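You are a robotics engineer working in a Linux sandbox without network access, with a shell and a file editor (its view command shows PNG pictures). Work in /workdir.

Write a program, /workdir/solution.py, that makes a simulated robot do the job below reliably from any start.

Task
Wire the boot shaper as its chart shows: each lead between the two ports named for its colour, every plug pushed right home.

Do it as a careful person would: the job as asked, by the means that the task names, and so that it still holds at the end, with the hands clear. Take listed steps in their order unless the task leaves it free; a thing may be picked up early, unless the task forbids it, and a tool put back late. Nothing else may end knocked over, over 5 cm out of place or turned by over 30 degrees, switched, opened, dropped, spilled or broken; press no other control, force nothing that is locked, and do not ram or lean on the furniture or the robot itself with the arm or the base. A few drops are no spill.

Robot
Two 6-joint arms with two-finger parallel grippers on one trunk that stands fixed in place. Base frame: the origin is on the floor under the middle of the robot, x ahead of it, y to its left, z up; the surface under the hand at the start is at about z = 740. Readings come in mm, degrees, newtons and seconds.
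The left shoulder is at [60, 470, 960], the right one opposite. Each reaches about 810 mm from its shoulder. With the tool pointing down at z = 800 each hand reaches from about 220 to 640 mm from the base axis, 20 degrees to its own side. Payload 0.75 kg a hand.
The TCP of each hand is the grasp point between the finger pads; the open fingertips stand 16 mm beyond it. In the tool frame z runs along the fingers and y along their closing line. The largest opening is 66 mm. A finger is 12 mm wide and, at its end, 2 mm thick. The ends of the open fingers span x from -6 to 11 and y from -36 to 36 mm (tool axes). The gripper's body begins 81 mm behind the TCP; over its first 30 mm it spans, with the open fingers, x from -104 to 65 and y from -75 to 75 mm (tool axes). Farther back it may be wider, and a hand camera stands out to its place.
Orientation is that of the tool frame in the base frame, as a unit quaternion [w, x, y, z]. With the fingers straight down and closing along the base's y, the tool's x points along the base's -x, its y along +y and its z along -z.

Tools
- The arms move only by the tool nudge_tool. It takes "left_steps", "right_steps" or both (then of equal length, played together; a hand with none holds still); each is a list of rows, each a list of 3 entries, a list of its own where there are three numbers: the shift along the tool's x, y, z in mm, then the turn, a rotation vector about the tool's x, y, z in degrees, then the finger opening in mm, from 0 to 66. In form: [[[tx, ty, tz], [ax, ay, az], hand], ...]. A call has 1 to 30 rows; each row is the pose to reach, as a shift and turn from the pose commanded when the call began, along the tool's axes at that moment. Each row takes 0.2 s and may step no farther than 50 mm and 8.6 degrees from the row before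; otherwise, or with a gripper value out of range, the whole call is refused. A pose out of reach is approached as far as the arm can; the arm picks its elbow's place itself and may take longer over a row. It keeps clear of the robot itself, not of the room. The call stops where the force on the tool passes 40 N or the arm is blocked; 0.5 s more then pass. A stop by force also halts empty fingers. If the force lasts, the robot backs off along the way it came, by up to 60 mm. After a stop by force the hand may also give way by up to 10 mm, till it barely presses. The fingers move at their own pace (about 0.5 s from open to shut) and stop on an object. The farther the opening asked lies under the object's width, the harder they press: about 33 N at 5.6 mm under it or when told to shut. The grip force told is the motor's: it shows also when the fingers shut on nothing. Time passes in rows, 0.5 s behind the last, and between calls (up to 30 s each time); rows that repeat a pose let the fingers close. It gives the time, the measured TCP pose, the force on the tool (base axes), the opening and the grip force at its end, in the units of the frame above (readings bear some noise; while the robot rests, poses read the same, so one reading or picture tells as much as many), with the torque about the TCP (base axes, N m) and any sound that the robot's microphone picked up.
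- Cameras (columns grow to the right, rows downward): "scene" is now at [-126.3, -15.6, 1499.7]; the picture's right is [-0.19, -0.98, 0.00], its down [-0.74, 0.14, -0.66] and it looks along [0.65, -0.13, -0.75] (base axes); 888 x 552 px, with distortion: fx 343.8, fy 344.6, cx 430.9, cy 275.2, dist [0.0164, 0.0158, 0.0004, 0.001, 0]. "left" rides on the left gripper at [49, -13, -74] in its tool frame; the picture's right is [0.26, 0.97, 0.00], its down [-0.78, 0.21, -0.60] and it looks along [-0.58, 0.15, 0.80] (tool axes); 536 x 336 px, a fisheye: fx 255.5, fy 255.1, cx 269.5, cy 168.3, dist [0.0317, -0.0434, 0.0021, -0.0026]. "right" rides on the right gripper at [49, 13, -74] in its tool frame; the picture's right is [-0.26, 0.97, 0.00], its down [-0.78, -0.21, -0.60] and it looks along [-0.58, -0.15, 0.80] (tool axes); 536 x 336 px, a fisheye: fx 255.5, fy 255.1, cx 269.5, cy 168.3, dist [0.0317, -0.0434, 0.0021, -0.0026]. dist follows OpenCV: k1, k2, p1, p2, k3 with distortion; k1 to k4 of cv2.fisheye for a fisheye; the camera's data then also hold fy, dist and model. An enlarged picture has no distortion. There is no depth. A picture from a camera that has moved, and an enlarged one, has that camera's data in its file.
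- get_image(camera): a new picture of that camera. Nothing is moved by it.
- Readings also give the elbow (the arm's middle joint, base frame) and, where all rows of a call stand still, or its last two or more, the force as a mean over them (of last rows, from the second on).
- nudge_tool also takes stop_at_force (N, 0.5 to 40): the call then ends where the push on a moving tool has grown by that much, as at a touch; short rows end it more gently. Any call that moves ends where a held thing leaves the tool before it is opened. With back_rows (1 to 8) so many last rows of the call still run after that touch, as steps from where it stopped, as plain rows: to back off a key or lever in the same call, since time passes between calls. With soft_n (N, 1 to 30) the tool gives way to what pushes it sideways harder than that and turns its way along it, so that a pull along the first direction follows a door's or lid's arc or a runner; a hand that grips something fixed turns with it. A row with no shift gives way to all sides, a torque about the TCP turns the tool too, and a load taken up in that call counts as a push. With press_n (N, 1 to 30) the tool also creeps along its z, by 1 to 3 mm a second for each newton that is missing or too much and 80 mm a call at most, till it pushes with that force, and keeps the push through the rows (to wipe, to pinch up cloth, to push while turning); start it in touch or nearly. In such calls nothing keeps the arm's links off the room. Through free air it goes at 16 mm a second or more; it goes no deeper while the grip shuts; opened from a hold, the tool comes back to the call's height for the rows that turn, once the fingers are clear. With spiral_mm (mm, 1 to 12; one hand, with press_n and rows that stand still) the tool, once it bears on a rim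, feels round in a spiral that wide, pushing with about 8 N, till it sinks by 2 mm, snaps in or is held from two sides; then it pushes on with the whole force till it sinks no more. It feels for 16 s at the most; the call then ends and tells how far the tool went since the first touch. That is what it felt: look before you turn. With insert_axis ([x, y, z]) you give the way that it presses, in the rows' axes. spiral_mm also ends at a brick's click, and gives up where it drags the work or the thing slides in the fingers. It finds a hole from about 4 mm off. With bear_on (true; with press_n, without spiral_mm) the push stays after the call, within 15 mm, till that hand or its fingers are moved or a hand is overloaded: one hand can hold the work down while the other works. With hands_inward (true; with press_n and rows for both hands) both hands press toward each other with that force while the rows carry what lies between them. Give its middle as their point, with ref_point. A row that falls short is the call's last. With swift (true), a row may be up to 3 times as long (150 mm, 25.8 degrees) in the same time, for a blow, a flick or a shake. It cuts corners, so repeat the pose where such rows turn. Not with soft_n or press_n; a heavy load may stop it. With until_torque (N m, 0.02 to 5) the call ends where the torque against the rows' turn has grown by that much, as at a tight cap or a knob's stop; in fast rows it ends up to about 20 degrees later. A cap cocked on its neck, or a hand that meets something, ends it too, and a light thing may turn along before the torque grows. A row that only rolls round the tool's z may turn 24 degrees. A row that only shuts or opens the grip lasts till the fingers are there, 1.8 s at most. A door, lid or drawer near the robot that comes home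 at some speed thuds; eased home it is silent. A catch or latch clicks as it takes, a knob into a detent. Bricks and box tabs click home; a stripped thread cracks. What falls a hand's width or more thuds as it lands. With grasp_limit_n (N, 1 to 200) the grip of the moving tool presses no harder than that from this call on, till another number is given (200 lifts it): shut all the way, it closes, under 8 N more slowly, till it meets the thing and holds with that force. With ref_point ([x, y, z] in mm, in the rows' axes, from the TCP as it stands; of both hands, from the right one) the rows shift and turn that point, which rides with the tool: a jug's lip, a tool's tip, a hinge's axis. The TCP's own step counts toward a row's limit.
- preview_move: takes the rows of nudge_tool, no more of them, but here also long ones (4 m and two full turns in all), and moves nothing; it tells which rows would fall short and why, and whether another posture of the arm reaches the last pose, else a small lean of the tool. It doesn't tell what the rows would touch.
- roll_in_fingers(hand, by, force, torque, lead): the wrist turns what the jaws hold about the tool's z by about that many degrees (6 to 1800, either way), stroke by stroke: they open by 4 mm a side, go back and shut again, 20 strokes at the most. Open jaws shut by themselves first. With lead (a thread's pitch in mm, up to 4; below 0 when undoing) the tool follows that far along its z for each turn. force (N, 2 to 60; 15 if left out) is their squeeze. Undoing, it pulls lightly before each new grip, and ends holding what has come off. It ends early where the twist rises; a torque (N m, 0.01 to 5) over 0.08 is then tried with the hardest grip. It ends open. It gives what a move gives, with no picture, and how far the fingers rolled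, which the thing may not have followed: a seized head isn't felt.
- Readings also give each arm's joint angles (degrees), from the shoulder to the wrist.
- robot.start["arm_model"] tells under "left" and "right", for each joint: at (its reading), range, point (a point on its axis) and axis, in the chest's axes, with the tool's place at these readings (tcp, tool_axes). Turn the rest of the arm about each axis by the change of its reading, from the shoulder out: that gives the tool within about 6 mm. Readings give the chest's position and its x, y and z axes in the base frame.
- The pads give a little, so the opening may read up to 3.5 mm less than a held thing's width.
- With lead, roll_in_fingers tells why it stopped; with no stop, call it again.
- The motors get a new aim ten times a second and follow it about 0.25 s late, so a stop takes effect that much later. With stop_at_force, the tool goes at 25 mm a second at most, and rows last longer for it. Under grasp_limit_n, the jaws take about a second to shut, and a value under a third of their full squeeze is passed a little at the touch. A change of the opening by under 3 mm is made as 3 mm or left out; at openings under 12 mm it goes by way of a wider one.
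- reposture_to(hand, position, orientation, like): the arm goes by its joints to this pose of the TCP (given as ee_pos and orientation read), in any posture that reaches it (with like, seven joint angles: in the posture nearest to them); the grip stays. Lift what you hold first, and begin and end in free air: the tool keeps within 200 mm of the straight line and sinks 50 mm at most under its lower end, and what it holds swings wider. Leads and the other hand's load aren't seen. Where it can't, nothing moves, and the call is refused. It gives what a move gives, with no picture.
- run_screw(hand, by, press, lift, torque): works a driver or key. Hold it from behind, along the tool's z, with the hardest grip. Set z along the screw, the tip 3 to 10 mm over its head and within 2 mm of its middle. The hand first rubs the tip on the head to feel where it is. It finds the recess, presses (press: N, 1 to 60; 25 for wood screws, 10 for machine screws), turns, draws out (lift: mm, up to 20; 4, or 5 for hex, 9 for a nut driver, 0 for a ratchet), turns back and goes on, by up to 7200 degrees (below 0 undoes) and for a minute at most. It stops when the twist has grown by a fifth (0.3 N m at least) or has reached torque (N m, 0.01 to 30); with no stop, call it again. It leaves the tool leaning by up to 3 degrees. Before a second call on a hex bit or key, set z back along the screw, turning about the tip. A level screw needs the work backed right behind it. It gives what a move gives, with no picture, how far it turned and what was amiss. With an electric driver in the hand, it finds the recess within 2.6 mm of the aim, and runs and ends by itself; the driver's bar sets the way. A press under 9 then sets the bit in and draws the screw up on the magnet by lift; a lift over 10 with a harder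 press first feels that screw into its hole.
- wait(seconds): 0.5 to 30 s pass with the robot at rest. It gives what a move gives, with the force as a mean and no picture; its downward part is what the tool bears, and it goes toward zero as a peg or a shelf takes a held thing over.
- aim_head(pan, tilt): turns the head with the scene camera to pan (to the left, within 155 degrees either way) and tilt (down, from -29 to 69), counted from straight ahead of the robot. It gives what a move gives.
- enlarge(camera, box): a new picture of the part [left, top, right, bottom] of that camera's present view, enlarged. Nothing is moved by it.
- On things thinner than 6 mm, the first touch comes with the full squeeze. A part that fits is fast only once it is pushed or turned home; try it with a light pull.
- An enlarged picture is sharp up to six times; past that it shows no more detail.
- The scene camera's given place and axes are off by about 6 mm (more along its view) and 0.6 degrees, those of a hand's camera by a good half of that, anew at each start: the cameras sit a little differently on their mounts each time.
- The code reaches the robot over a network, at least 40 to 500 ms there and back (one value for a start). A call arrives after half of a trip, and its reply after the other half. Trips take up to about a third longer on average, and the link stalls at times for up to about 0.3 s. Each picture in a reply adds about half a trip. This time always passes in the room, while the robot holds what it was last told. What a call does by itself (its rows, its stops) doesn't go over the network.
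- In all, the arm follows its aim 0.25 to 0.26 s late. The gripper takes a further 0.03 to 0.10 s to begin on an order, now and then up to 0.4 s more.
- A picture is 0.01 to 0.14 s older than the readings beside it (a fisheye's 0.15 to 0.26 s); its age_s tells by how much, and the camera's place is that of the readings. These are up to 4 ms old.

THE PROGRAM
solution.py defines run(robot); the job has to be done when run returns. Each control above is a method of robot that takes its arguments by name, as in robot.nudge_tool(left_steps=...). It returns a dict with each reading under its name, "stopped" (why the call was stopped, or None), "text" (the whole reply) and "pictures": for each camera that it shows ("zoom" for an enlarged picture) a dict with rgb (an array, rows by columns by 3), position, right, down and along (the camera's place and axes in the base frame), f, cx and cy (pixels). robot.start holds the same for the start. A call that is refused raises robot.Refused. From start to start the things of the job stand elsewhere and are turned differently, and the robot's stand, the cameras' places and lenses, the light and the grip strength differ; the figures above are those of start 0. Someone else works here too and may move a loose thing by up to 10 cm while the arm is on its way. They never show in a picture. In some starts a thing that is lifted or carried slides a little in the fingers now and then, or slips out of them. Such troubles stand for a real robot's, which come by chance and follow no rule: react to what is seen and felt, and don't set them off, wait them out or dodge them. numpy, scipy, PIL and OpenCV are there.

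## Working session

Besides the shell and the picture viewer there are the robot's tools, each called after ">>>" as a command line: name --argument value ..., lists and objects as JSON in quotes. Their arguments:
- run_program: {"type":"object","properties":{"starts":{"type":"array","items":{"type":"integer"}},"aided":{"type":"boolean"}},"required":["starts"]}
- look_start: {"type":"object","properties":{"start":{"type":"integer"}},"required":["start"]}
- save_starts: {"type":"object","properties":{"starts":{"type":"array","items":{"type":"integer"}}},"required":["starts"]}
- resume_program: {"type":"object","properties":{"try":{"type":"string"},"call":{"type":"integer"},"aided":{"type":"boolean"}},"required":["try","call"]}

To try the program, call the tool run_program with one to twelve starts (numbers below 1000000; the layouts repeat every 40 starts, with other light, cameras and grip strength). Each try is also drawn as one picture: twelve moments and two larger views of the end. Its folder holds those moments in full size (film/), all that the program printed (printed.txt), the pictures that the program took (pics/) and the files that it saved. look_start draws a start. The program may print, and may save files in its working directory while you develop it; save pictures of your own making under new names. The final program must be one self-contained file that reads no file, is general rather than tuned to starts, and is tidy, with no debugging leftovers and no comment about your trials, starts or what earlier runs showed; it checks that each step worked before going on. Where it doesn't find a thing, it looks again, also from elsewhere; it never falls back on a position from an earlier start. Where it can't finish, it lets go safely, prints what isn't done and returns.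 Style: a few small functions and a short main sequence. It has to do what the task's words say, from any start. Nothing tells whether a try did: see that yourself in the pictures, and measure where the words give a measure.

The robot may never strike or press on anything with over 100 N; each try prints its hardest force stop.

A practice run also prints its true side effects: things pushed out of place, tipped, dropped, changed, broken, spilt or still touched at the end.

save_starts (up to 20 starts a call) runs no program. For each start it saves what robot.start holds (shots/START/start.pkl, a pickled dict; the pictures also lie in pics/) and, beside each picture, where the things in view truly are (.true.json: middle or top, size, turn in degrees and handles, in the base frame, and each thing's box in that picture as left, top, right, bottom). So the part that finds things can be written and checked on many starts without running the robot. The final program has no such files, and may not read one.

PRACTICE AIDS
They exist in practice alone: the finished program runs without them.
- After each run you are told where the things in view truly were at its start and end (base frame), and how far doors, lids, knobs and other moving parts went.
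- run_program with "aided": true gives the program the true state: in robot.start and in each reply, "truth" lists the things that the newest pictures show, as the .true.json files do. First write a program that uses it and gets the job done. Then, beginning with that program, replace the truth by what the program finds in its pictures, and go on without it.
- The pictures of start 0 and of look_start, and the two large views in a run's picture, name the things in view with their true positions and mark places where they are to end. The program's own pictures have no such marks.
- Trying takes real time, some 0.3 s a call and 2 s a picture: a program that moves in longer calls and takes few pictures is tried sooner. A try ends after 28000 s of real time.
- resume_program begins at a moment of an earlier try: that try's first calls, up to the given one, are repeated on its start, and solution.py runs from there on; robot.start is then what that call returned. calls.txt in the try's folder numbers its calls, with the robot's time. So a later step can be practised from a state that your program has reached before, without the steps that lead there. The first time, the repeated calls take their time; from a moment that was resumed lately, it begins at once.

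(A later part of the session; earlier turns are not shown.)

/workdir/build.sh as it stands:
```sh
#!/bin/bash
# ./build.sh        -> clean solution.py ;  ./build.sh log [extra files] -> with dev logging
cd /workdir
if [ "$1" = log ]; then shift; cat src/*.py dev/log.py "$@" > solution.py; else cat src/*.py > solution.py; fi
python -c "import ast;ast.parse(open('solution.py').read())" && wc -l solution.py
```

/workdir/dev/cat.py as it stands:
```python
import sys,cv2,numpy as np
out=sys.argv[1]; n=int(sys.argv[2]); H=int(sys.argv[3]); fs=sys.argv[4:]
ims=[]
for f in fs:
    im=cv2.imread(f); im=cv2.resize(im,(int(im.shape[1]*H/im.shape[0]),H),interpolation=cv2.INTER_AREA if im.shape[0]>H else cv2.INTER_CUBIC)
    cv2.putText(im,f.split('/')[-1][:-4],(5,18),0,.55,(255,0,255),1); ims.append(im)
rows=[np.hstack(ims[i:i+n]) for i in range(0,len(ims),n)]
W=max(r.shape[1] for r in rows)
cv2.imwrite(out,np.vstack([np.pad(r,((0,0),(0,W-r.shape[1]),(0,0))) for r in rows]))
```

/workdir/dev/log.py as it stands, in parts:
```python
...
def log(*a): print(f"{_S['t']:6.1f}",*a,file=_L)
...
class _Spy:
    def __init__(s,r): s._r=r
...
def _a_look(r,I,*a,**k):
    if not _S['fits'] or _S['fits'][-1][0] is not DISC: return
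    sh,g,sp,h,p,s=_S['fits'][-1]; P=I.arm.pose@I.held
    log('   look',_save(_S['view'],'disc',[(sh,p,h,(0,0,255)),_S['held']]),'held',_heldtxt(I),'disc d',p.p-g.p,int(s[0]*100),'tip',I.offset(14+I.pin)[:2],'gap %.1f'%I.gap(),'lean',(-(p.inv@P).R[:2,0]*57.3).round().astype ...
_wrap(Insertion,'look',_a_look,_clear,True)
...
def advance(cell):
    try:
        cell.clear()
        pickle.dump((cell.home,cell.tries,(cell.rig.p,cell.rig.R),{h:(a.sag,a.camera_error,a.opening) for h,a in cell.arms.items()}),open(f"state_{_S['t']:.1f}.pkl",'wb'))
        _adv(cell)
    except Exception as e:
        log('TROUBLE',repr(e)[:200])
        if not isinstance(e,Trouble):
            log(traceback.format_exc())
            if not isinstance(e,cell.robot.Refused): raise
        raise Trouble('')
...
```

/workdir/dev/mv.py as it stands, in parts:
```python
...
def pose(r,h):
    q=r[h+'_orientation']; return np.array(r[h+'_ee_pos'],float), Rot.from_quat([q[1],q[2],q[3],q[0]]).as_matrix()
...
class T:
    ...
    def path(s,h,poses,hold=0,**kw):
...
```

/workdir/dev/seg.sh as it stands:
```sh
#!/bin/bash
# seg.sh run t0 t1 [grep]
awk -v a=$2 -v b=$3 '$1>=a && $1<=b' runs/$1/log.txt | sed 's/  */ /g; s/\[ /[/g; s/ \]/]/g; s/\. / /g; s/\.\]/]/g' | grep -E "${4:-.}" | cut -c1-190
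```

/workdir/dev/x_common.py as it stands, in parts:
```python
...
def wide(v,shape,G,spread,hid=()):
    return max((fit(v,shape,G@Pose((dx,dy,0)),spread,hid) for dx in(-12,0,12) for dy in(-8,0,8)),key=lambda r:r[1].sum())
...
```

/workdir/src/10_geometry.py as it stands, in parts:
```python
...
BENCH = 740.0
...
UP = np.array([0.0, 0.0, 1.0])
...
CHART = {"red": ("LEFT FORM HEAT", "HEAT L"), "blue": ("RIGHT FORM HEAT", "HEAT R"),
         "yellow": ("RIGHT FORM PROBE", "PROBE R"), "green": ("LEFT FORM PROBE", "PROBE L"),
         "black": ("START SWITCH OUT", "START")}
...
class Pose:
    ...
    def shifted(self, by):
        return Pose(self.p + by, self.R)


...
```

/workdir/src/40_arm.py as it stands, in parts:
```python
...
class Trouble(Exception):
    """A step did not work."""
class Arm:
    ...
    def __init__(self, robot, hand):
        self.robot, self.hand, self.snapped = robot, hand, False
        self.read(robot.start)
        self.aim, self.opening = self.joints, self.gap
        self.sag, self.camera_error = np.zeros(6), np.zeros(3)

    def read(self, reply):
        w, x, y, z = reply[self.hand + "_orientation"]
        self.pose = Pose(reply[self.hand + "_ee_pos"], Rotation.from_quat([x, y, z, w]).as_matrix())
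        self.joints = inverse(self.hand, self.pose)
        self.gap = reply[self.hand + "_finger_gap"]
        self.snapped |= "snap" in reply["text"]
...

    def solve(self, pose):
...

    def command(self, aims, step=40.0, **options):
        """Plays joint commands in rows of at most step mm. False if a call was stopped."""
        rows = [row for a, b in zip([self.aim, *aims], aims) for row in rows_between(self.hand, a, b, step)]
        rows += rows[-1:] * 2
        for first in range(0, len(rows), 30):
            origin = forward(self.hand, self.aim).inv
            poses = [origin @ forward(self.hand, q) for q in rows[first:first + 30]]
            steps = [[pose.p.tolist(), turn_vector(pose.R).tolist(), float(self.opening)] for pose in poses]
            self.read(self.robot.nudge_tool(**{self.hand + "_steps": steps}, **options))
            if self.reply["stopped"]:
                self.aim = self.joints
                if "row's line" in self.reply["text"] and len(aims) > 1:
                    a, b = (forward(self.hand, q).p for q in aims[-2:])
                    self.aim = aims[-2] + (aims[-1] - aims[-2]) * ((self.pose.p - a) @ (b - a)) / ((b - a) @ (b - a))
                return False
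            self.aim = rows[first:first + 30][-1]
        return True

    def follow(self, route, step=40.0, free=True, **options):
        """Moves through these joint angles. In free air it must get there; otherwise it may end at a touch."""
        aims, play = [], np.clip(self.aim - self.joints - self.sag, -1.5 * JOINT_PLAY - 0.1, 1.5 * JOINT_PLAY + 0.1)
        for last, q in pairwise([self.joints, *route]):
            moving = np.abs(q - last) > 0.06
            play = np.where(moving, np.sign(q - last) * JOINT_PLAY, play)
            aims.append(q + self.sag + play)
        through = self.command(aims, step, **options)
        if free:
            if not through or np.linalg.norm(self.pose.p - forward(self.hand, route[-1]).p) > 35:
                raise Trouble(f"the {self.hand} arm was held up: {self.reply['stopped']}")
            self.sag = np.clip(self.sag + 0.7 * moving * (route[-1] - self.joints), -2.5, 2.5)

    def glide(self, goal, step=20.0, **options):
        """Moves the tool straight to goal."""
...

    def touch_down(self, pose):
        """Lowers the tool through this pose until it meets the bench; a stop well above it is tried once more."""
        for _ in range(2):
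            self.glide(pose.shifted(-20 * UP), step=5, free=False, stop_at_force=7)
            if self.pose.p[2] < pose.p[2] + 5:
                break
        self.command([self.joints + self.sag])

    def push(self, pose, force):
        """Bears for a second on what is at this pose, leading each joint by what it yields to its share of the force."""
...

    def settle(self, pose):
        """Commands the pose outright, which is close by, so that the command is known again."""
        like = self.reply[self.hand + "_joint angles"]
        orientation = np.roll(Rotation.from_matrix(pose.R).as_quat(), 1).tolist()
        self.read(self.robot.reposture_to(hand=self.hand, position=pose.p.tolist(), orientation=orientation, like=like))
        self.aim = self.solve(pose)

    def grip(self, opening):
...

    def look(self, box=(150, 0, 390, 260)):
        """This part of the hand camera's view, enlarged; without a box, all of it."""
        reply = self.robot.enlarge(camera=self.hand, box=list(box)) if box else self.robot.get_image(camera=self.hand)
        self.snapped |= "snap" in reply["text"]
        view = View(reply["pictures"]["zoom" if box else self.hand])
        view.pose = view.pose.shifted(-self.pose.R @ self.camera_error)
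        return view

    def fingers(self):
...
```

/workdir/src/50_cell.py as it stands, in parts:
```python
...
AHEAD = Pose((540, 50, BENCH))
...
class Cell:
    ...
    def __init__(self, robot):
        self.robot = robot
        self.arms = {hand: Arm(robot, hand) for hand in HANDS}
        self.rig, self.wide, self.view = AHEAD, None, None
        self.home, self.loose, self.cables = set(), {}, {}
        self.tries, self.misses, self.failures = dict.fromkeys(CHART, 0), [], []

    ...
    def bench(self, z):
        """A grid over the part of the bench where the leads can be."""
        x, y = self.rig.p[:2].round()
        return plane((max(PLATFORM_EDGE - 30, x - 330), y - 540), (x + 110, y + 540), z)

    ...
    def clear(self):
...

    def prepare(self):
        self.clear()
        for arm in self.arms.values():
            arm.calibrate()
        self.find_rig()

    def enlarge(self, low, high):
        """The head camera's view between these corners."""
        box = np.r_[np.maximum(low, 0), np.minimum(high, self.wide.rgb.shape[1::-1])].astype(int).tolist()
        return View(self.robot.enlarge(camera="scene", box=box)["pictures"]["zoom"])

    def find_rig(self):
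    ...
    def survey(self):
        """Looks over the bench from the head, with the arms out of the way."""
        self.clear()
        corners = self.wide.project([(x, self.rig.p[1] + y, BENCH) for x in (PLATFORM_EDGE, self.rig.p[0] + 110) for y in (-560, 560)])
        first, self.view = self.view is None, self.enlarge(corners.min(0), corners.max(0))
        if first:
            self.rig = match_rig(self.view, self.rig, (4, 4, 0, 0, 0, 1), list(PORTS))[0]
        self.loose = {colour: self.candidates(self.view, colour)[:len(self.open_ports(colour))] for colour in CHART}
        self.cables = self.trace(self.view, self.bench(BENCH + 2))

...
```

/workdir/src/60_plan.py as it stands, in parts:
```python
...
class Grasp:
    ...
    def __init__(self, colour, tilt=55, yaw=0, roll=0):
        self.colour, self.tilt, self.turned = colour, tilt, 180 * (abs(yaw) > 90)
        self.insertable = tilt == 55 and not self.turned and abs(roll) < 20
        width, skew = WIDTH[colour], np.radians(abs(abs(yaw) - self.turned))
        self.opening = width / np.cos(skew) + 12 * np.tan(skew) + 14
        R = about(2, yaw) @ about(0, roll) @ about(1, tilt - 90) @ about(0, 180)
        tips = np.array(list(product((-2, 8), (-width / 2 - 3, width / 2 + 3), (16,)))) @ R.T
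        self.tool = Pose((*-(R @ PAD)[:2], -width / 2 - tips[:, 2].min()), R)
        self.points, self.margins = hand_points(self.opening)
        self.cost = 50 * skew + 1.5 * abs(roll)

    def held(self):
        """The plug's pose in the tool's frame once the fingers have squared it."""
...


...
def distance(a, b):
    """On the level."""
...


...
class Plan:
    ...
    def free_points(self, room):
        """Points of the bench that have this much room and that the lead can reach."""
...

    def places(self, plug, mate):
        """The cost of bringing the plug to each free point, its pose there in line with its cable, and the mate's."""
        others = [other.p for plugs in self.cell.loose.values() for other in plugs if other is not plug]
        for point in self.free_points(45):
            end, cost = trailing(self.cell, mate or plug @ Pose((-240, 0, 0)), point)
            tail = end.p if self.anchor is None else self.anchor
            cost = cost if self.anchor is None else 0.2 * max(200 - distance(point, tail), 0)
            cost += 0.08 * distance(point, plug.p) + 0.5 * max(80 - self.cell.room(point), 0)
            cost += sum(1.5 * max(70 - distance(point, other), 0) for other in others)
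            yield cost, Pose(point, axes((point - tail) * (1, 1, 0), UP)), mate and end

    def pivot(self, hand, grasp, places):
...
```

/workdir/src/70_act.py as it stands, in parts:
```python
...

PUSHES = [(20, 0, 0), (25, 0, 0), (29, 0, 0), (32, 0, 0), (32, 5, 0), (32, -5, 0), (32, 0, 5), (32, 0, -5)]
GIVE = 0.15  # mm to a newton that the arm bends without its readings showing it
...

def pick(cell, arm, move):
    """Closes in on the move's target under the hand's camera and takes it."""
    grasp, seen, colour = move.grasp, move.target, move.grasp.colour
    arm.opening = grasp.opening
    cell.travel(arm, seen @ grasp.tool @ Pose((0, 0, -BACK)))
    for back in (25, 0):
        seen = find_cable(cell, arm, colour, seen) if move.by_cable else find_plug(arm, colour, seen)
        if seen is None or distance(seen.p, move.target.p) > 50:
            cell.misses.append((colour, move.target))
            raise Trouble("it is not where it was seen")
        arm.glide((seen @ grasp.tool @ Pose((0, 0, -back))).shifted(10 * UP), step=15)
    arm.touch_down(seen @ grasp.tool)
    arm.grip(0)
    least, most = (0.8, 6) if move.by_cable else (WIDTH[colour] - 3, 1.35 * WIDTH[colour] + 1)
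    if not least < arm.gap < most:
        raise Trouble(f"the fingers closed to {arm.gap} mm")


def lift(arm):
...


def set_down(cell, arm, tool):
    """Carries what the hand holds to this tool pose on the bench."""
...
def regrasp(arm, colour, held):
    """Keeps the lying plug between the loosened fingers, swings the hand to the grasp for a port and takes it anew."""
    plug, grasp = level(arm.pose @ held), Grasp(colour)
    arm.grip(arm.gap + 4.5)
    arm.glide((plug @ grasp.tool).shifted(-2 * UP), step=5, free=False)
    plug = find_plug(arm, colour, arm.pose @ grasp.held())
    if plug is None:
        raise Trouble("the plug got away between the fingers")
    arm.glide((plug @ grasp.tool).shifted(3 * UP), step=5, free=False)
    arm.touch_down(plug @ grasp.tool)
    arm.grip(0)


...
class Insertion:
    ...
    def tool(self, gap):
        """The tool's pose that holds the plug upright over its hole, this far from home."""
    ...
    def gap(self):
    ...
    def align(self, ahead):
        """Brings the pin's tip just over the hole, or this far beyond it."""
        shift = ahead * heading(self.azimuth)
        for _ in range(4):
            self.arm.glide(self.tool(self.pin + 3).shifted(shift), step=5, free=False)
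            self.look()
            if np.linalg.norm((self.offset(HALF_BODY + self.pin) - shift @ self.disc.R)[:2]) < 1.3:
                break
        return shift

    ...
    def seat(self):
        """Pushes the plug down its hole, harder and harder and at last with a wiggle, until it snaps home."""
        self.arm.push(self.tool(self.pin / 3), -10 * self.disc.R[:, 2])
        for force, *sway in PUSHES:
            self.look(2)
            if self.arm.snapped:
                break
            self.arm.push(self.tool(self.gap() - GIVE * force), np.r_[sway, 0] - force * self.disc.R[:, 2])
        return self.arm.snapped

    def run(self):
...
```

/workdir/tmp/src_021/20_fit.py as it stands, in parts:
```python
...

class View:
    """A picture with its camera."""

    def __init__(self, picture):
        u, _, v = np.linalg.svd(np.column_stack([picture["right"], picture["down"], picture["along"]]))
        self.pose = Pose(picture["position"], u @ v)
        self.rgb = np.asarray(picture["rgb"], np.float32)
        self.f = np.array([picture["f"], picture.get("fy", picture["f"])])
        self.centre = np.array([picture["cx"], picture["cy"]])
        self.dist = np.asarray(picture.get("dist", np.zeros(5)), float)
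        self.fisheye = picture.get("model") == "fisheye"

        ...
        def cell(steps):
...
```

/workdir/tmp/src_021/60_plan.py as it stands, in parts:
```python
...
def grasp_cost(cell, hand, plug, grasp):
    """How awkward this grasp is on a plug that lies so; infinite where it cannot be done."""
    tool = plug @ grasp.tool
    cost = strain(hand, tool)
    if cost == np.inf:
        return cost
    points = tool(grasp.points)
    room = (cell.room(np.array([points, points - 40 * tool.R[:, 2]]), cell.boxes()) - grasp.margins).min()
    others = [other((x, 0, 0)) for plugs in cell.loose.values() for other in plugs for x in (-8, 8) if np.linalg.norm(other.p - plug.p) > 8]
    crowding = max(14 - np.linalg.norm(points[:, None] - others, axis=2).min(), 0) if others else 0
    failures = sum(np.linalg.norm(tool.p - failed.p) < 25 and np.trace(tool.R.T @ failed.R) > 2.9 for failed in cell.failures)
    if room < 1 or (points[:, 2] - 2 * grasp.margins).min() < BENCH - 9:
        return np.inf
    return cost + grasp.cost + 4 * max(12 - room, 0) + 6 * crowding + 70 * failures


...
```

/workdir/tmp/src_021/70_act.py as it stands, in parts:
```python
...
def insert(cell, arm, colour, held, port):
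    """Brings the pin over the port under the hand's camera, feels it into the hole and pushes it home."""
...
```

```bash
cd /workdir; python dev/sum.py -v runs/022_start7; dev/seg.sh 022_start7 0 345 | grep -v -E "conf|calib" | cut -c1-165 | head -150
```

```text
== runs/022_start7 3/10 D16 P12* P14 R | 341.9 END real 607
   12 v003 red L (579,542 y72) t55/0 c13 -> LEFTF HEAT OK e1 p6
   101 v020 red L (485,262 y-144) t72/0 c0 -> (452,231 y-116) HEAT L [40N] OK e1 p2
   187 v035 blu R (545,-201 y-90) t90/0 c45 -> (474,-189 y-57) RIGHTF HEAT OK e1 p4
   285 v050 blu L (536,57 y114) t55/180 c0 -> (408,-69 y150)
 12.4 SURVEY v003 red (579,542,748 y72 p0) (477,275,748 y-114 p0) | true [562, 528, 747]t90 [456, 252, 747]t90
 12.4 PLAN left (579,542,748 y72 p0) t55/0 c13 -> LEFT FORM HEAT
 25.4 sight v004 (555,523,743 y72 p-2) d [-23.3 -19 -4.4] [100 98 97]
 28.0 sight v005 (556,524,744 y73 p-2) d [0.5 1 1.3] [100 99 98]
 31.9 ! stopped in row 4 (left hand): touch
 33.3 down [549.6 517.4 754.8] err [-2.1 0.3 3.7]
 34.8 grip 0 -> 13.8 [549.9 517.7 755.3]
 36.5 move 3 [545.1 507.2 805.1] err [1.2 -0.7 8.4] rot [-0.3 -0.1 0.3] sag [0.1 -0.5 -0.2 1 -0.5 -1] 
 36.5 held v006 [3.2 -0.9 -2.8] [0 -1 -1] [84 96 100] gap 13.8
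 48.1 port v007 LEFT FORM HEAT off [-6.2 -2 1.4] -3:2.90 -2:2.90 0:2.89
 48.1 look v008 held [4.4 -0.8 -2.1] [0 -2 -1] [100 87 100] disc d [-4.4 0.7 1.6] 100 tip [-85.7 8.4] gap 62.9 lean [2 -1] tz []
 53.1 look v009 held [4.1 -0.5 -2.1] [0 -1 -1] [100 99 100] disc d [-5.3 -3.5 1.8] 100 tip [-8.1 2.6] gap 38.6 lean [0 0] tz [828]
 55.1 look v010 held [4.4 -0.9 -2.2] [0 -1 -1] [92 91 100] disc d [-0.1 -0.1 -0] 100 tip [-2 1.6] gap 30.8 lean [1 0] tz [820]
 56.8 look v011 held [4.2 -0.7 -2.3] [0 -1 -1] [100 97 100] disc d [-0 0.2 -0] 100 tip [-0.7 1.5] gap 31.2 lean [0 0] tz [821]
 58.6 look v012 held [4 -0.9 -2] [0 -1 -1] [88 97 100] disc d [-0.2 -0.2 -0.2] 100 tip [-0.3 0.5] gap 31.7 lean [0 0] tz [821]
 63.9 push [0 0 -6] err [0.1 0.9 -3] F [4.3, -2.0, -5.1] g 13.8
 63.9 look v013 held [4.3 -0.9 -2.3] [0 0 0] [87 94 100] disc d [-0.1 0.5 -0] 100 tip [1.7 0.4] gap 18.8 lean [-2 0] tz [808]
 63.9 ENTERED True az 10 q [-15 29 117 135 28 -155]
 67.4 push [0 0 -10] err [-0.3 0.7 3.5] F [-9.3, 2.1, 1.8] g 13.8
 67.4 look v014 held [4.2 -0.6 -2.5] [0 3 0] [100 90 97] disc d [-0 -0.1 -0.3] 100 tip [2.5 0.6] gap 14.0 lean [-3 0] tz [803]
 71.4 push [0 -1 -20] err [-0.1 0.1 -0.5] F [4.9, -1.9, -3.9] g 13.8
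 71.4 look v015 held [3.9 -0.4 -2.5] [0 6 0] [100 81 96] disc d [-0.4 -0 -0.1] 100 tip [2.5 0.6] gap 10.9 lean [-3 -1] tz [800]
 75.7 push [0 -1 -25] err [-0.5 0.1 1.5] F [4.7, -1.9, -2.2] g 13.8
 75.7 look v016 held [2.9 -0.8 -3.3] [0 8 0] [87 100 99] disc d [-0.3 0.4 -0.2] 100 tip [2.2 0.5] gap 9.8 lean [-2 0] tz [799]
 80.0 push [0 -1 -29] err [-0.5 0.3 0.4] F [4.1, -2.6, -2.3] g 13.8
 80.0 look v017 held [1.7 -0.6 -4] [0 10 0] [98 100 100] disc d [-0 0.1 -0.6] 100 tip [2.5 0.7] gap 7.6 lean [-3 -1] tz [797]
 84.5 push [0 -1 -32] err [-2.1 -0.1 -4.5] F [1.9, -1.3, -3.9] g 13.8
 84.5 look v018 held [-1.6 -0.6 -3.9] [0 12 1] [96 0 100] disc d [-0.9 0.4 -0.4] 100 tip [-0 -0] gap 1.9 lean [-1 0] tz [791]
 89.1 ! heard: snap
 89.1 push [5 -1 -32] err [-1.5 -0.3 1.7] F [-4.7, 0.1, 2.4] g 13.8
 89.1 look v019 held [-2 -0.3 -4.4] [0 13 1] [100 0 95] disc d [-0.2 -0.1 -0.6] 100 tip [0 0.2] gap -0.4 lean [-1 -1] tz [789]
 92.3 grip 28 -> 27.9 [571.8 400.1 807]
 94.5 INSERTED LEFT FORM HEAT True true [579, 390, 789]t1 [456, 242, 748]t81
 101.3 SURVEY v020 red (485,262,748 y-144 p0) | true [579, 390, 789]t1 [456, 242, 748]t81
 101.3 PLAN left (485,262,748 y-144 p0) t72/0 c0 -> (452,231,748 y-116 p0) HEAT L
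 109.6 move 20 [506.6 293.5 825.9] err [-5.3 11.9 -15.5] rot [3.8 2.3 1.3] sag [0.1 -0.8 -0.4 2.5 1 -2.5] 
 109.6 sight v021 (464,248,752 y-146 p-4) d [-21.2 -14.2 4.7] [100 67 99]
 112.2 move 4 [473.2 265.2 788.9] err [-1.5 9.9 -5.5] rot [3.1 1.1 1.1] sag [0 -1.3 -0.1 0.7 0.2 -0.6] 
 112.2 sight v022 (463,250,750 y-146 p-11) d [-0.2 2 -2.1] [100 88 99]
 116.0 ! stopped in row 4 (left hand): touch
 117.3 down [467.8 257.9 761.7] err [-0.3 5 3.2]
 118.8 grip 0 -> 13.8 [467.7 257.8 761.9]
 120.5 move 3 [471.5 264.3 813.9] err [-1.4 3.4 8] rot [0.1 -0.1 -0] sag [-0.1 -0.5 -0.5 -0.1 -0.5 0.1] 
 127.1 ! stopped in row 6 (left hand): touch
 128.6 ! stopped in row 3 (left hand): touch
 129.9 down [456.4 236.6 761.5] err [1.9 0.4 5.7]
 129.9 REGRASP
 131.3 grip 18 -> 18.0 [456.8 236.5 761.7]
 133.2 sight v023 (453,231,750 y-126 p-0) d [-2.4 -1.2 -2.9] [100 93 100]
 135.4 ! stopped in row 4 (left hand): F passed its limit at 40 N 
 136.7 ! stopped in row 2 (left hand): touch
 137.9 ! stopped in row 2 (left hand): touch
 139.2 down [456.8 239.7 763] err [-1.2 2.3 6.7]
 140.8 grip 0 -> 13.8 [456.8 239.8 763.1]
 142.5 held v024 [3.9 -1.2 -7.1] [0 13 0] [48 95 100] gap 13.8
 147.9 port v025 HEAT L off [-14.6 -1.9 -3.4] -2:3.54 -2:3.83 2:3.78
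 147.9 look v026 held [2.5 -0.7 -6.2] [0 1 1] [100 79 100] disc d [-2.1 2.2 0.4] 100 tip [-70.3 17.9] gap 88.0 lean [11 1] tz []
 152.2 look v027 held [2.2 -0.1 -5.8] [0 -3 2] [100 96 100] disc d [0.1 -0.8 4.8] 100 tip [-14.3 0.3] gap 38.7 lean [5 0] tz [828]
 154.4 look v028 held [1.7 -0.2 -6.2] [0 -2 1] [100 82 100] disc d [0.3 -0.4 1] 100 tip [2.2 0.4] gap 31.8 lean [-2 0] tz [821]
 156.2 look v029 held [1.9 -0.7 -6.1] [0 -2 1] [93 82 100] disc d [-0.2 0 -0.3] 100 tip [0.8 -1.4] gap 30.7 lean [0 0] tz [820]
 157.9 look v030 held [2.1 -0.6 -5.9] [0 -2 1] [95 83 100] disc d [-0.1 -0.1 -0.1] 100 tip [2 0.5] gap 31.6 lean [0 0] tz [821]
 159.6 look v031 held [2.4 -0.3 -5.9] [0 -2 1] [100 84 100] disc d [-0.1 -0.1 -0.2] 100 tip [2.6 0.4] gap 32.7 lean [-1 0] tz [822]
 162.3 move 6 [578.1 221.2 837.3] err [2.4 -0.8 6.2] rot [-0 -1.4 -0.4] sag [0 0.4 -1.6 -2.5 0.5 1.3] touch
 164.9 push [0 0 -6] err [1 -0.2 -2.7] F [1.2, -1.9, -4.3] g 13.8
 164.9 look v032 held [2 -0.8 -5.7] [0 -1 1] [89 75 100] disc d [0.3 0.6 0.5] 100 tip [1.5 0.1] gap 19.2 lean [-1 -1] tz [808]
 164.9 ENTERED True az 5 q [-36 38 98 99 34 -127]
 168.6 push [0 0 -10] err [0.1 0.9 -5.6] F [-3.1, 0.4, -2.4] g 13.8
 168.6 look v033 held [1.6 -0.4 -6] [0 1 1] [100 100 100] disc d [-0.1 0.3 0.1] 100 tip [2.1 0.2] gap 4.7 lean [-2 0] tz [794]
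 172.8 ! heard: snap
 172.8 push [0 0 -20] err [1.1 -0.2 -2.3] F [-7.2, 3.0, -0.8] g 13.8
 172.8 look v034 held [1.6 -0.5 -5.3] [0 2 1] [100 0 100] disc d [-0 0.1 -0.4] 100 tip [1.1 -0] gap -0.1 lean [-1 0] tz [789]
 176.0 grip 28 -> 27.9 [579 221.4 810.9]
 178.1 INSERTED HEAT L True true [579, 390, 789]t0 [582, 212, 789]t0
 187.2 SURVEY v035 blue (545,-201,748 y-90 p0) (530,84,748 y90 p0) | true [511, 86, 747]t90 [525, -210, 747]t90
 187.2 PLAN right (545,-201,748 y-90 p0) t90/0 c45 -> (474,-189,748 y-57 p0) RIGHT FORM HEAT
 197.8 sight v036 (526,-195,747 y-85 p1) d [-18.6 5.5 -0.2] [99 91 98]
 200.5 sight v037 (524,-195,748 y-86 p2) d [-1.5 0.3 0.7] [100 92 97]
 204.2 ! stopped in row 4 (right hand): touch
 205.6 down [517.4 -193.3 763.4] err [-2.1 -1.1 3.8]
 207.1 grip 0 -> 13.8 [517.6 -192.4 766.4]
 208.8 move 3 [508.3 -193.2 816.6] err [0.4 -0.2 7.7] rot [-0.2 0.1 -0.1] sag [-0.1 -0.4 -0.3 -0.8 -0.9 0.9] 
 216.3 ! stopped in row 5 (right hand): touch
 217.7 ! stopped in row 3 (right hand): touch
 219.0 down [474.6 -188.7 765.2] err [2.3 -2.2 9.2]
 219.0 REGRASP
 220.5 grip 18 -> 17.7 [474.7 -188 765.5]
 223.1 sight v038 (476,-190,750 y-63 p-3) d [0.7 -1.1 -4.7] [99 99 98]
 227.1 ! stopped in row 3 (right hand): touch
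 228.5 down [474.3 -178 761] err [1.5 4.8 3.7]
 230.1 grip 0 -> 13.8 [474.3 -177.7 761]
 231.8 held v039 [3.5 -0.3 -3.1] [0 1 0] [98 100 100] gap 13.8
 241.2 port v040 RIGHT FORM HEAT off [-16.1 -0.8 4.9] -1:3.85 -1:3.85 -0:3.85
 241.2 look v041 held [3.6 -0.4 -3.5] [0 0 0] [100 99 100] disc d [-1.4 1.1 0.8] 100 tip [-74.1 30.9] gap 60.2 lean [3 -1] tz []
 245.6 look v042 held [3.8 -0.6 -3.2] [0 0 0] [100 99 100] disc d [-4.9 -0.5 -0.2] 100 tip [-8.3 1.3] gap 44.9 lean [0 0] tz [834]
 247.8 look v043 held [3.9 -0.5 -3.6] [0 1 0] [100 99 100] disc d [-0.5 0.4 -0.1] 100 tip [1.1 -0.9] gap 33.8 lean [-1 0] tz [823]
 249.6 look v044 held [3.6 -0.6 -3.3] [0 1 0] [100 98 100] disc d [-0.1 -0.4 -0] 100 tip [0.4 -0.2] gap 32.5 lean [0 0] tz [822]
 255.1 push [0 0 -6] err [0.2 0.2 -2.5] F [2.8, 2.3, -2.7] g 13.8
 255.1 look v045 held [3.8 -0.6 -3.9] [0 4 0] [98 96 96] disc d [-0.2 0.7 -0.4] 100 tip [3.1 -0.5] gap 19.6 lean [-3 0] tz [809]
 255.1 ENTERED True az 0 q [39 39 94 -91 31 117]
 258.9 push [0 0 -10] err [0.1 -0.5 1.7] F [-3.9, -1.2, 2.5] g 13.8
 258.9 look v046 held [3.5 -0.6 -4] [1 7 0] [100 96 100] disc d [-0.2 -0.2 -0.3] 100 tip [2.6 -0.3] gap 12.3 lean [-3 0] tz [801]
 263.2 push [0 0 -20] err [-0.2 -1 -2.3] F [3.1, -1.2, -3.9] g 13.8
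 263.2 look v047 held [3.1 -0.5 -4.2] [1 10 0] [100 100 100] disc d [-0.2 -0.8 -0.2] 100 tip [2.8 -0.4] gap 7.5 lean [-3 0] tz [797]
 267.8 push [0 0 -25] err [-0 -0.8 -0.6] F [6.1, 2.4, -3.0] g 13.8
 267.8 look v048 held [2.8 -0.6 -4.2] [1 12 0] [100 0 97] disc d [-0.1 -0.5 -0.4] 100 tip [1.7 -0.2] gap 3.8 lean [-2 0] tz [793]
 272.6 ! heard: snap
 272.6 push [1 -1 -29] err [-0.6 -0.7 -0.2] F [-0.9, -2.6, -3.7] g 13.8
 272.6 look v049 held [2.5 -0.7 -3.2] [1 15 0] [100 0 88] disc d [-0.2 -0.4 -0.3] 100 tip [0.8 0] gap 0.1 lean [-3 0] tz [789]
 276.3 grip 28 -> 27.9 [571.2 -184.6 813.3]
 278.4 INSERTED RIGHT FORM HEAT True true [512, 59, 748]t82 [578, -190, 789]t2
 285.4 SURVEY v050 blue (536,57,748 y114 p0) | true [512, 59, 748]t82 [579, -190, 789]t1
 285.4 PLAN left (536,57,748 y114 p0) t55/180 c0 -> (408,-69,748 y150 p0) 
 297.4 sight v051 (514,50,746 y110 p-9) d [-21.5 -6.6 -1.6] [98 98 90]
 300.3 sight v052 (516,53,747 y109 p-7) d [1.5 2.2 1.2] [94 100 87]
 304.4 ! stopped in row 4 (left hand): touch
 305.7 down [509 58.7 755.1] err [-4.4 -1.4 1.3]
 307.2 grip 0 -> 13.8 [509 58.6 756.7]
 308.9 move 3 [504.1 65.9 810.4] err [-1.6 -3.5 12.2] rot [0 0.5 -0.3] sag [0.2 -0.5 -0.1 -1.6 -1.1 1.6] 
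 325.1 ! stopped in row 6 (left hand): touch
 326.4 down [396 -65.5 754] err [-5.2 -0.5 -0.3]
 327.9 grip 28 -> 27.9 [395.7 -65.8 754.3]
 341.9 END real 607
```

```bash
cd /workdir && R=runs/022_start7; python dev/cat.py tmp/a.png 4 380 $R/v021*.jpg $R/v022*.jpg $R/v023*.jpg $R/v024*.jpg $R/v025*.jpg $R/v038*.jpg $R/v018*.jpg $R/v048*.jpg; grep -n -E "^ *[0-9]+" $R/calls.txt | sed -n '62,76p' | cut -c1-200
```

```text
62:62 117.3 s nudge_tool
63:63 118.8 s nudge_tool
64:64 120.5 s nudge_tool
65:65 123.8 s nudge_tool
66:66 125.3 s nudge_tool
67:67 127.1 s nudge_tool
68:68 128.6 s nudge_tool
69:69 129.9 s nudge_tool
70:70 131.3 s nudge_tool
71:71 133.2 s nudge_tool
72:72 133.4 s enlarge
73:73 135.4 s nudge_tool
74:74 136.7 s nudge_tool
75:75 137.9 s nudge_tool
76:76 139.2 s nudge_tool
```

View /workdir/tmp/a.png

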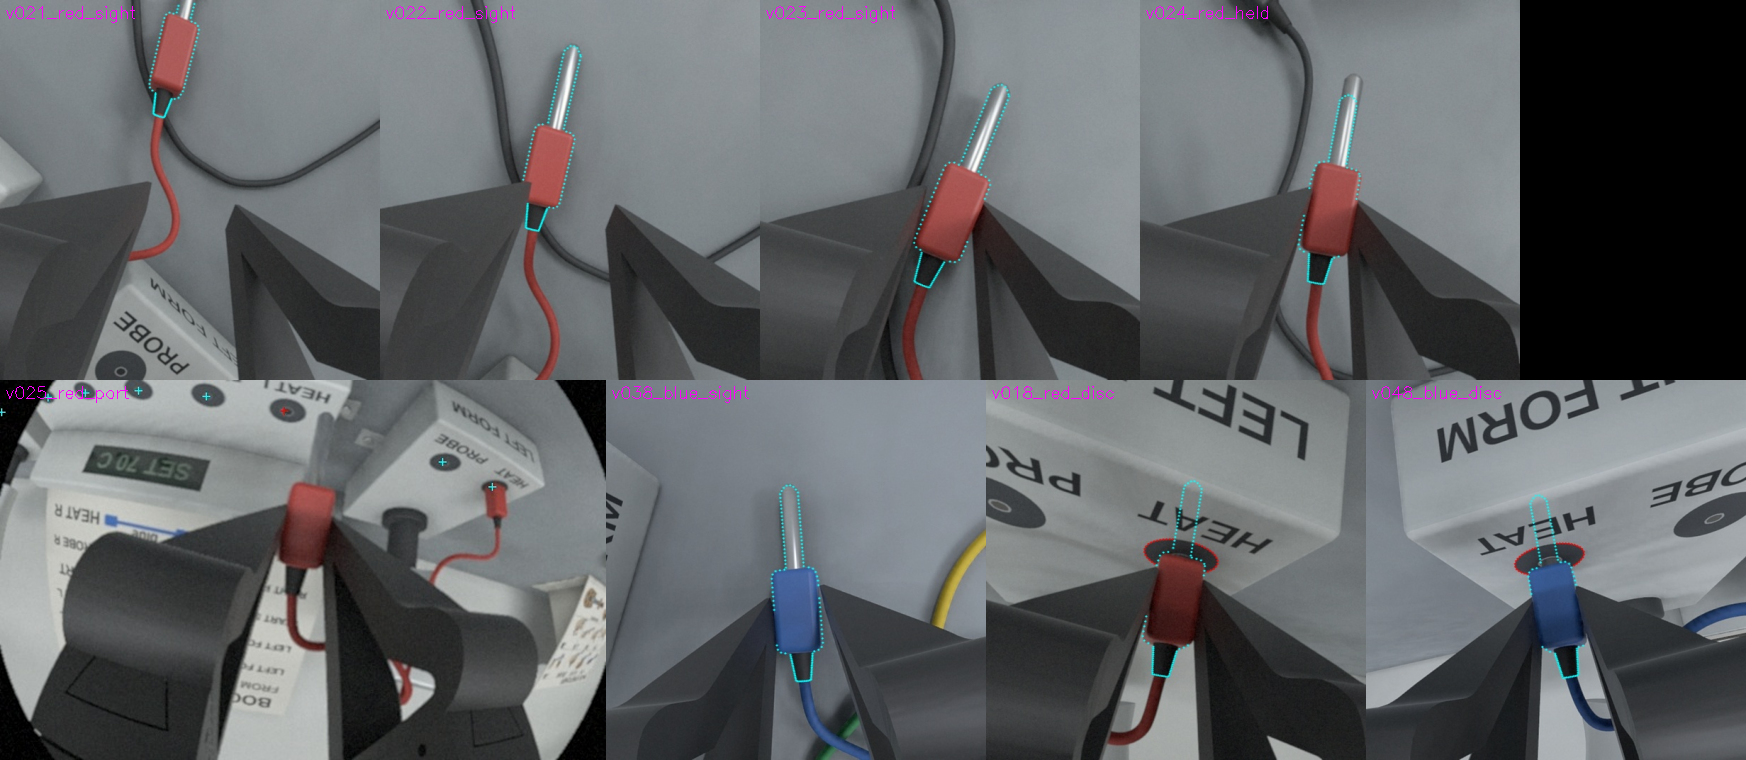

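```bash
cd /workdir && cat > dev/ed.py <<'EOF'
def sub(f,a,b,n=1):
    import glob
    f=glob.glob('/workdir/src/'+f+'*')[0] if not '/' in f else '/workdir/'+f
    s=open(f).read(); assert s.count(a)==n,(f,a,s.count(a)); open(f,'w').write(s.replace(a,b))
EOF
python - <<'EOF'
import sys; sys.path.insert(0,'dev')
from ed import sub
sub('40','''        self.robot, self.hand, self.snapped = robot, hand, False
''','''        self.robot, self.hand, self.snapped, self.aim_known = robot, hand, False, True
''')
sub('40','''                    self.aim = aims[-2] + (aims[-1] - aims[-2]) * ((self.pose.p - a) @ (b - a)) / ((b - a) @ (b - a))
''','''                    self.aim = aims[-2] + (aims[-1] - aims[-2]) * ((self.pose.p - a) @ (b - a)) / ((b - a) @ (b - a))
                    self.aim_known = False
''')
sub('40','''            self.sag = np.clip(self.sag + 0.7 * moving * (route[-1] - self.joints), -2.5, 2.5)
''','''            if self.aim_known:
                self.sag = np.clip(self.sag + 0.7 * moving * (route[-1] - self.joints), -2.5, 2.5)
            else:
                self.aim, self.aim_known = self.aim + self.joints - route[-1], True
''')
sub('40','''                break
        self.command([self.joints + self.sag])
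''','''                break
''')
sub('40','''        self.aim = self.solve(pose)
''','''        self.aim, self.aim_known = self.solve(pose), True
''')
sub('60','''-width / 2 - tips[:, 2].min()), R)''','''2.5 - width / 2 - tips[:, 2].min()), R)''')
sub('60','''        for point in self.free_points(45):
''','''        cables = self.cell.bench(BENCH)[sum(self.cell.cables[colour] for colour in CHART if colour != self.colour) > 0][::10]
        for point in self.free_points(45):
''')
sub('60','''            cost += sum(1.5 * max(70 - distance(point, other), 0) for other in others)
''','''            cost += sum(1.5 * max(70 - distance(point, other), 0) for other in others)
            cost += 1.5 * (40 - np.linalg.norm(cables - point, axis=1).min(initial=40))
''')
sub('50','''        self.rig, self.wide, self.view = AHEAD, None, None
''','''        self.rig, self.wide, self.view = AHEAD, None, None
        self.shift, self.shifts = np.zeros(3), []
''')
sub('50','''        x, y = self.rig.p[:2].round()
''','''        x, y = (self.rig.p - self.shift)[:2].round()
''')
sub('50','''        return View(self.robot.enlarge(camera="scene", box=box)["pictures"]["zoom"])
''','''        return View(self.robot.enlarge(camera="scene", box=box)["pictures"]["zoom"], self.shift)
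''')
sub('50','''        self.clear()
        corners''','''        self.clear()
        if self.shifts:
            change = np.median(self.shifts, 0) * (1, 1, 0) - self.shift
            self.shift, self.rig, self.wide.pose = self.shift + change, self.rig.shifted(change), self.wide.pose.shifted(change)
        corners''')
sub('50','''        """Looks over the bench from the head, with the arms out of the way."""''','''        """Looks over the bench from the head, whose view is shifted to agree with what the hands have seen so far."""''')
sub('50','''        x, y = (self.rig.p - self.shift)[:2].round()
''','''        x, y = self.rig.p[:2].round()
''')
sub('10','XXXX','',0)
sub('20','XXXX','',0)
import glob
f=[g for g in glob.glob('src/*.py') if 'class View' in open(g).read()][0]
sub(f,'''    def __init__(self, picture):''','''    def __init__(self, picture, shift=0.0):''')
sub(f,'''Pose(picture["position"], u @ v)''','''Pose(picture["position"], u @ v).shifted(shift)''')
sub('40','''        view = View(reply["pictures"]["zoom" if box else self.hand])
        view.pose = view.pose.shifted(-self.pose.R @ self.camera_error)
        return view
''','''        return View(reply["pictures"]["zoom" if box else self.hand], -self.pose.R @ self.camera_error)
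''')
sub('70','''    """Closes in on the move's target under the hand's camera and takes it."""''','''    """Closes in on the move's target under the hand's camera and takes it. Returns how far off it lay."""''')
sub('70','''    arm.touch_down(seen @ grasp.tool)
    arm.grip(0)
''','''    cell.shifts.append(cell.shift + seen.p - move.target.p)
    arm.touch_down(seen @ grasp.tool)
    arm.grip(0)
''')
sub('70','''        raise Trouble(f"the fingers closed to {arm.gap} mm")
''','''        raise Trouble(f"the fingers closed to {arm.gap} mm")
    return (seen.p - move.target.p) * (1, 1, 0)
''')
sub('70','''    arm.glide((plug @ grasp.tool).shifted(3 * UP), step=5, free=False)
    arm.touch_down(plug @ grasp.tool)
''','''    tool = plug @ grasp.tool
    arm.glide(Pose((*tool.p[:2], arm.pose.p[2] + 3), tool.R), step=5, free=False)
    arm.touch_down(tool)
''')
sub('70','''.shifted(shift), step=5, free=False)
            self.look()''','''.shifted(shift), step=5)
            self.look()''')
sub('70','''        self.arm.push(self.tool(self.pin / 3), -10 * self.disc.R[:, 2])
        for force, *sway in PUSHES:
            self.look(2)
            if self.arm.snapped:
                break
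            self.arm.push(self.tool(self.gap() - GIVE * force), np.r_[sway, 0] - force * self.disc.R[:, 2])
        return self.arm.snapped
''','''        arm, entry, down = self.arm, self.arm.pose, -self.disc.R[:, 2]
        for force, *sway in PUSHES:
            depth = (arm.pose.p - entry.p) @ down + max(self.gap() - self.pin / 3, 0) + GIVE * force
            arm.push(entry.shifted(depth * down), np.r_[sway, 0] + force * down)
            self.look(2)
            if arm.snapped:
                break
        return arm.snapped
''')
sub('70','PUSHES = [(20, 0, 0), (25, 0, 0), (29, 0, 0), (32, 0, 0),','PUSHES = [(12, 0, 0), (20, 0, 0), (25, 0, 0), (29, 0, 0), (32, 0, 0),')
sub('90','''    pick(cell, arm, move)
    if move.place:
        lift(arm)
        set_down(cell, arm, move.place @ held.inv)
''','''    offset = pick(cell, arm, move)
    if move.place:
        lift(arm)
        set_down(cell, arm, move.place.shifted(offset) @ held.inv)
''')
sub('dev/log.py',"""'tz',[int(x['centre'][2]) for""","""'tz',[(int(x['centre'][2]),x.get('tilt')) for""")
sub('dev/log.py',"pickle.dump((cell.home,cell.tries,","pickle.dump((cell.home,cell.tries,cell.shift,cell.shifts,")
EOF
./build.sh log
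```

```text
1400 solution.py
```

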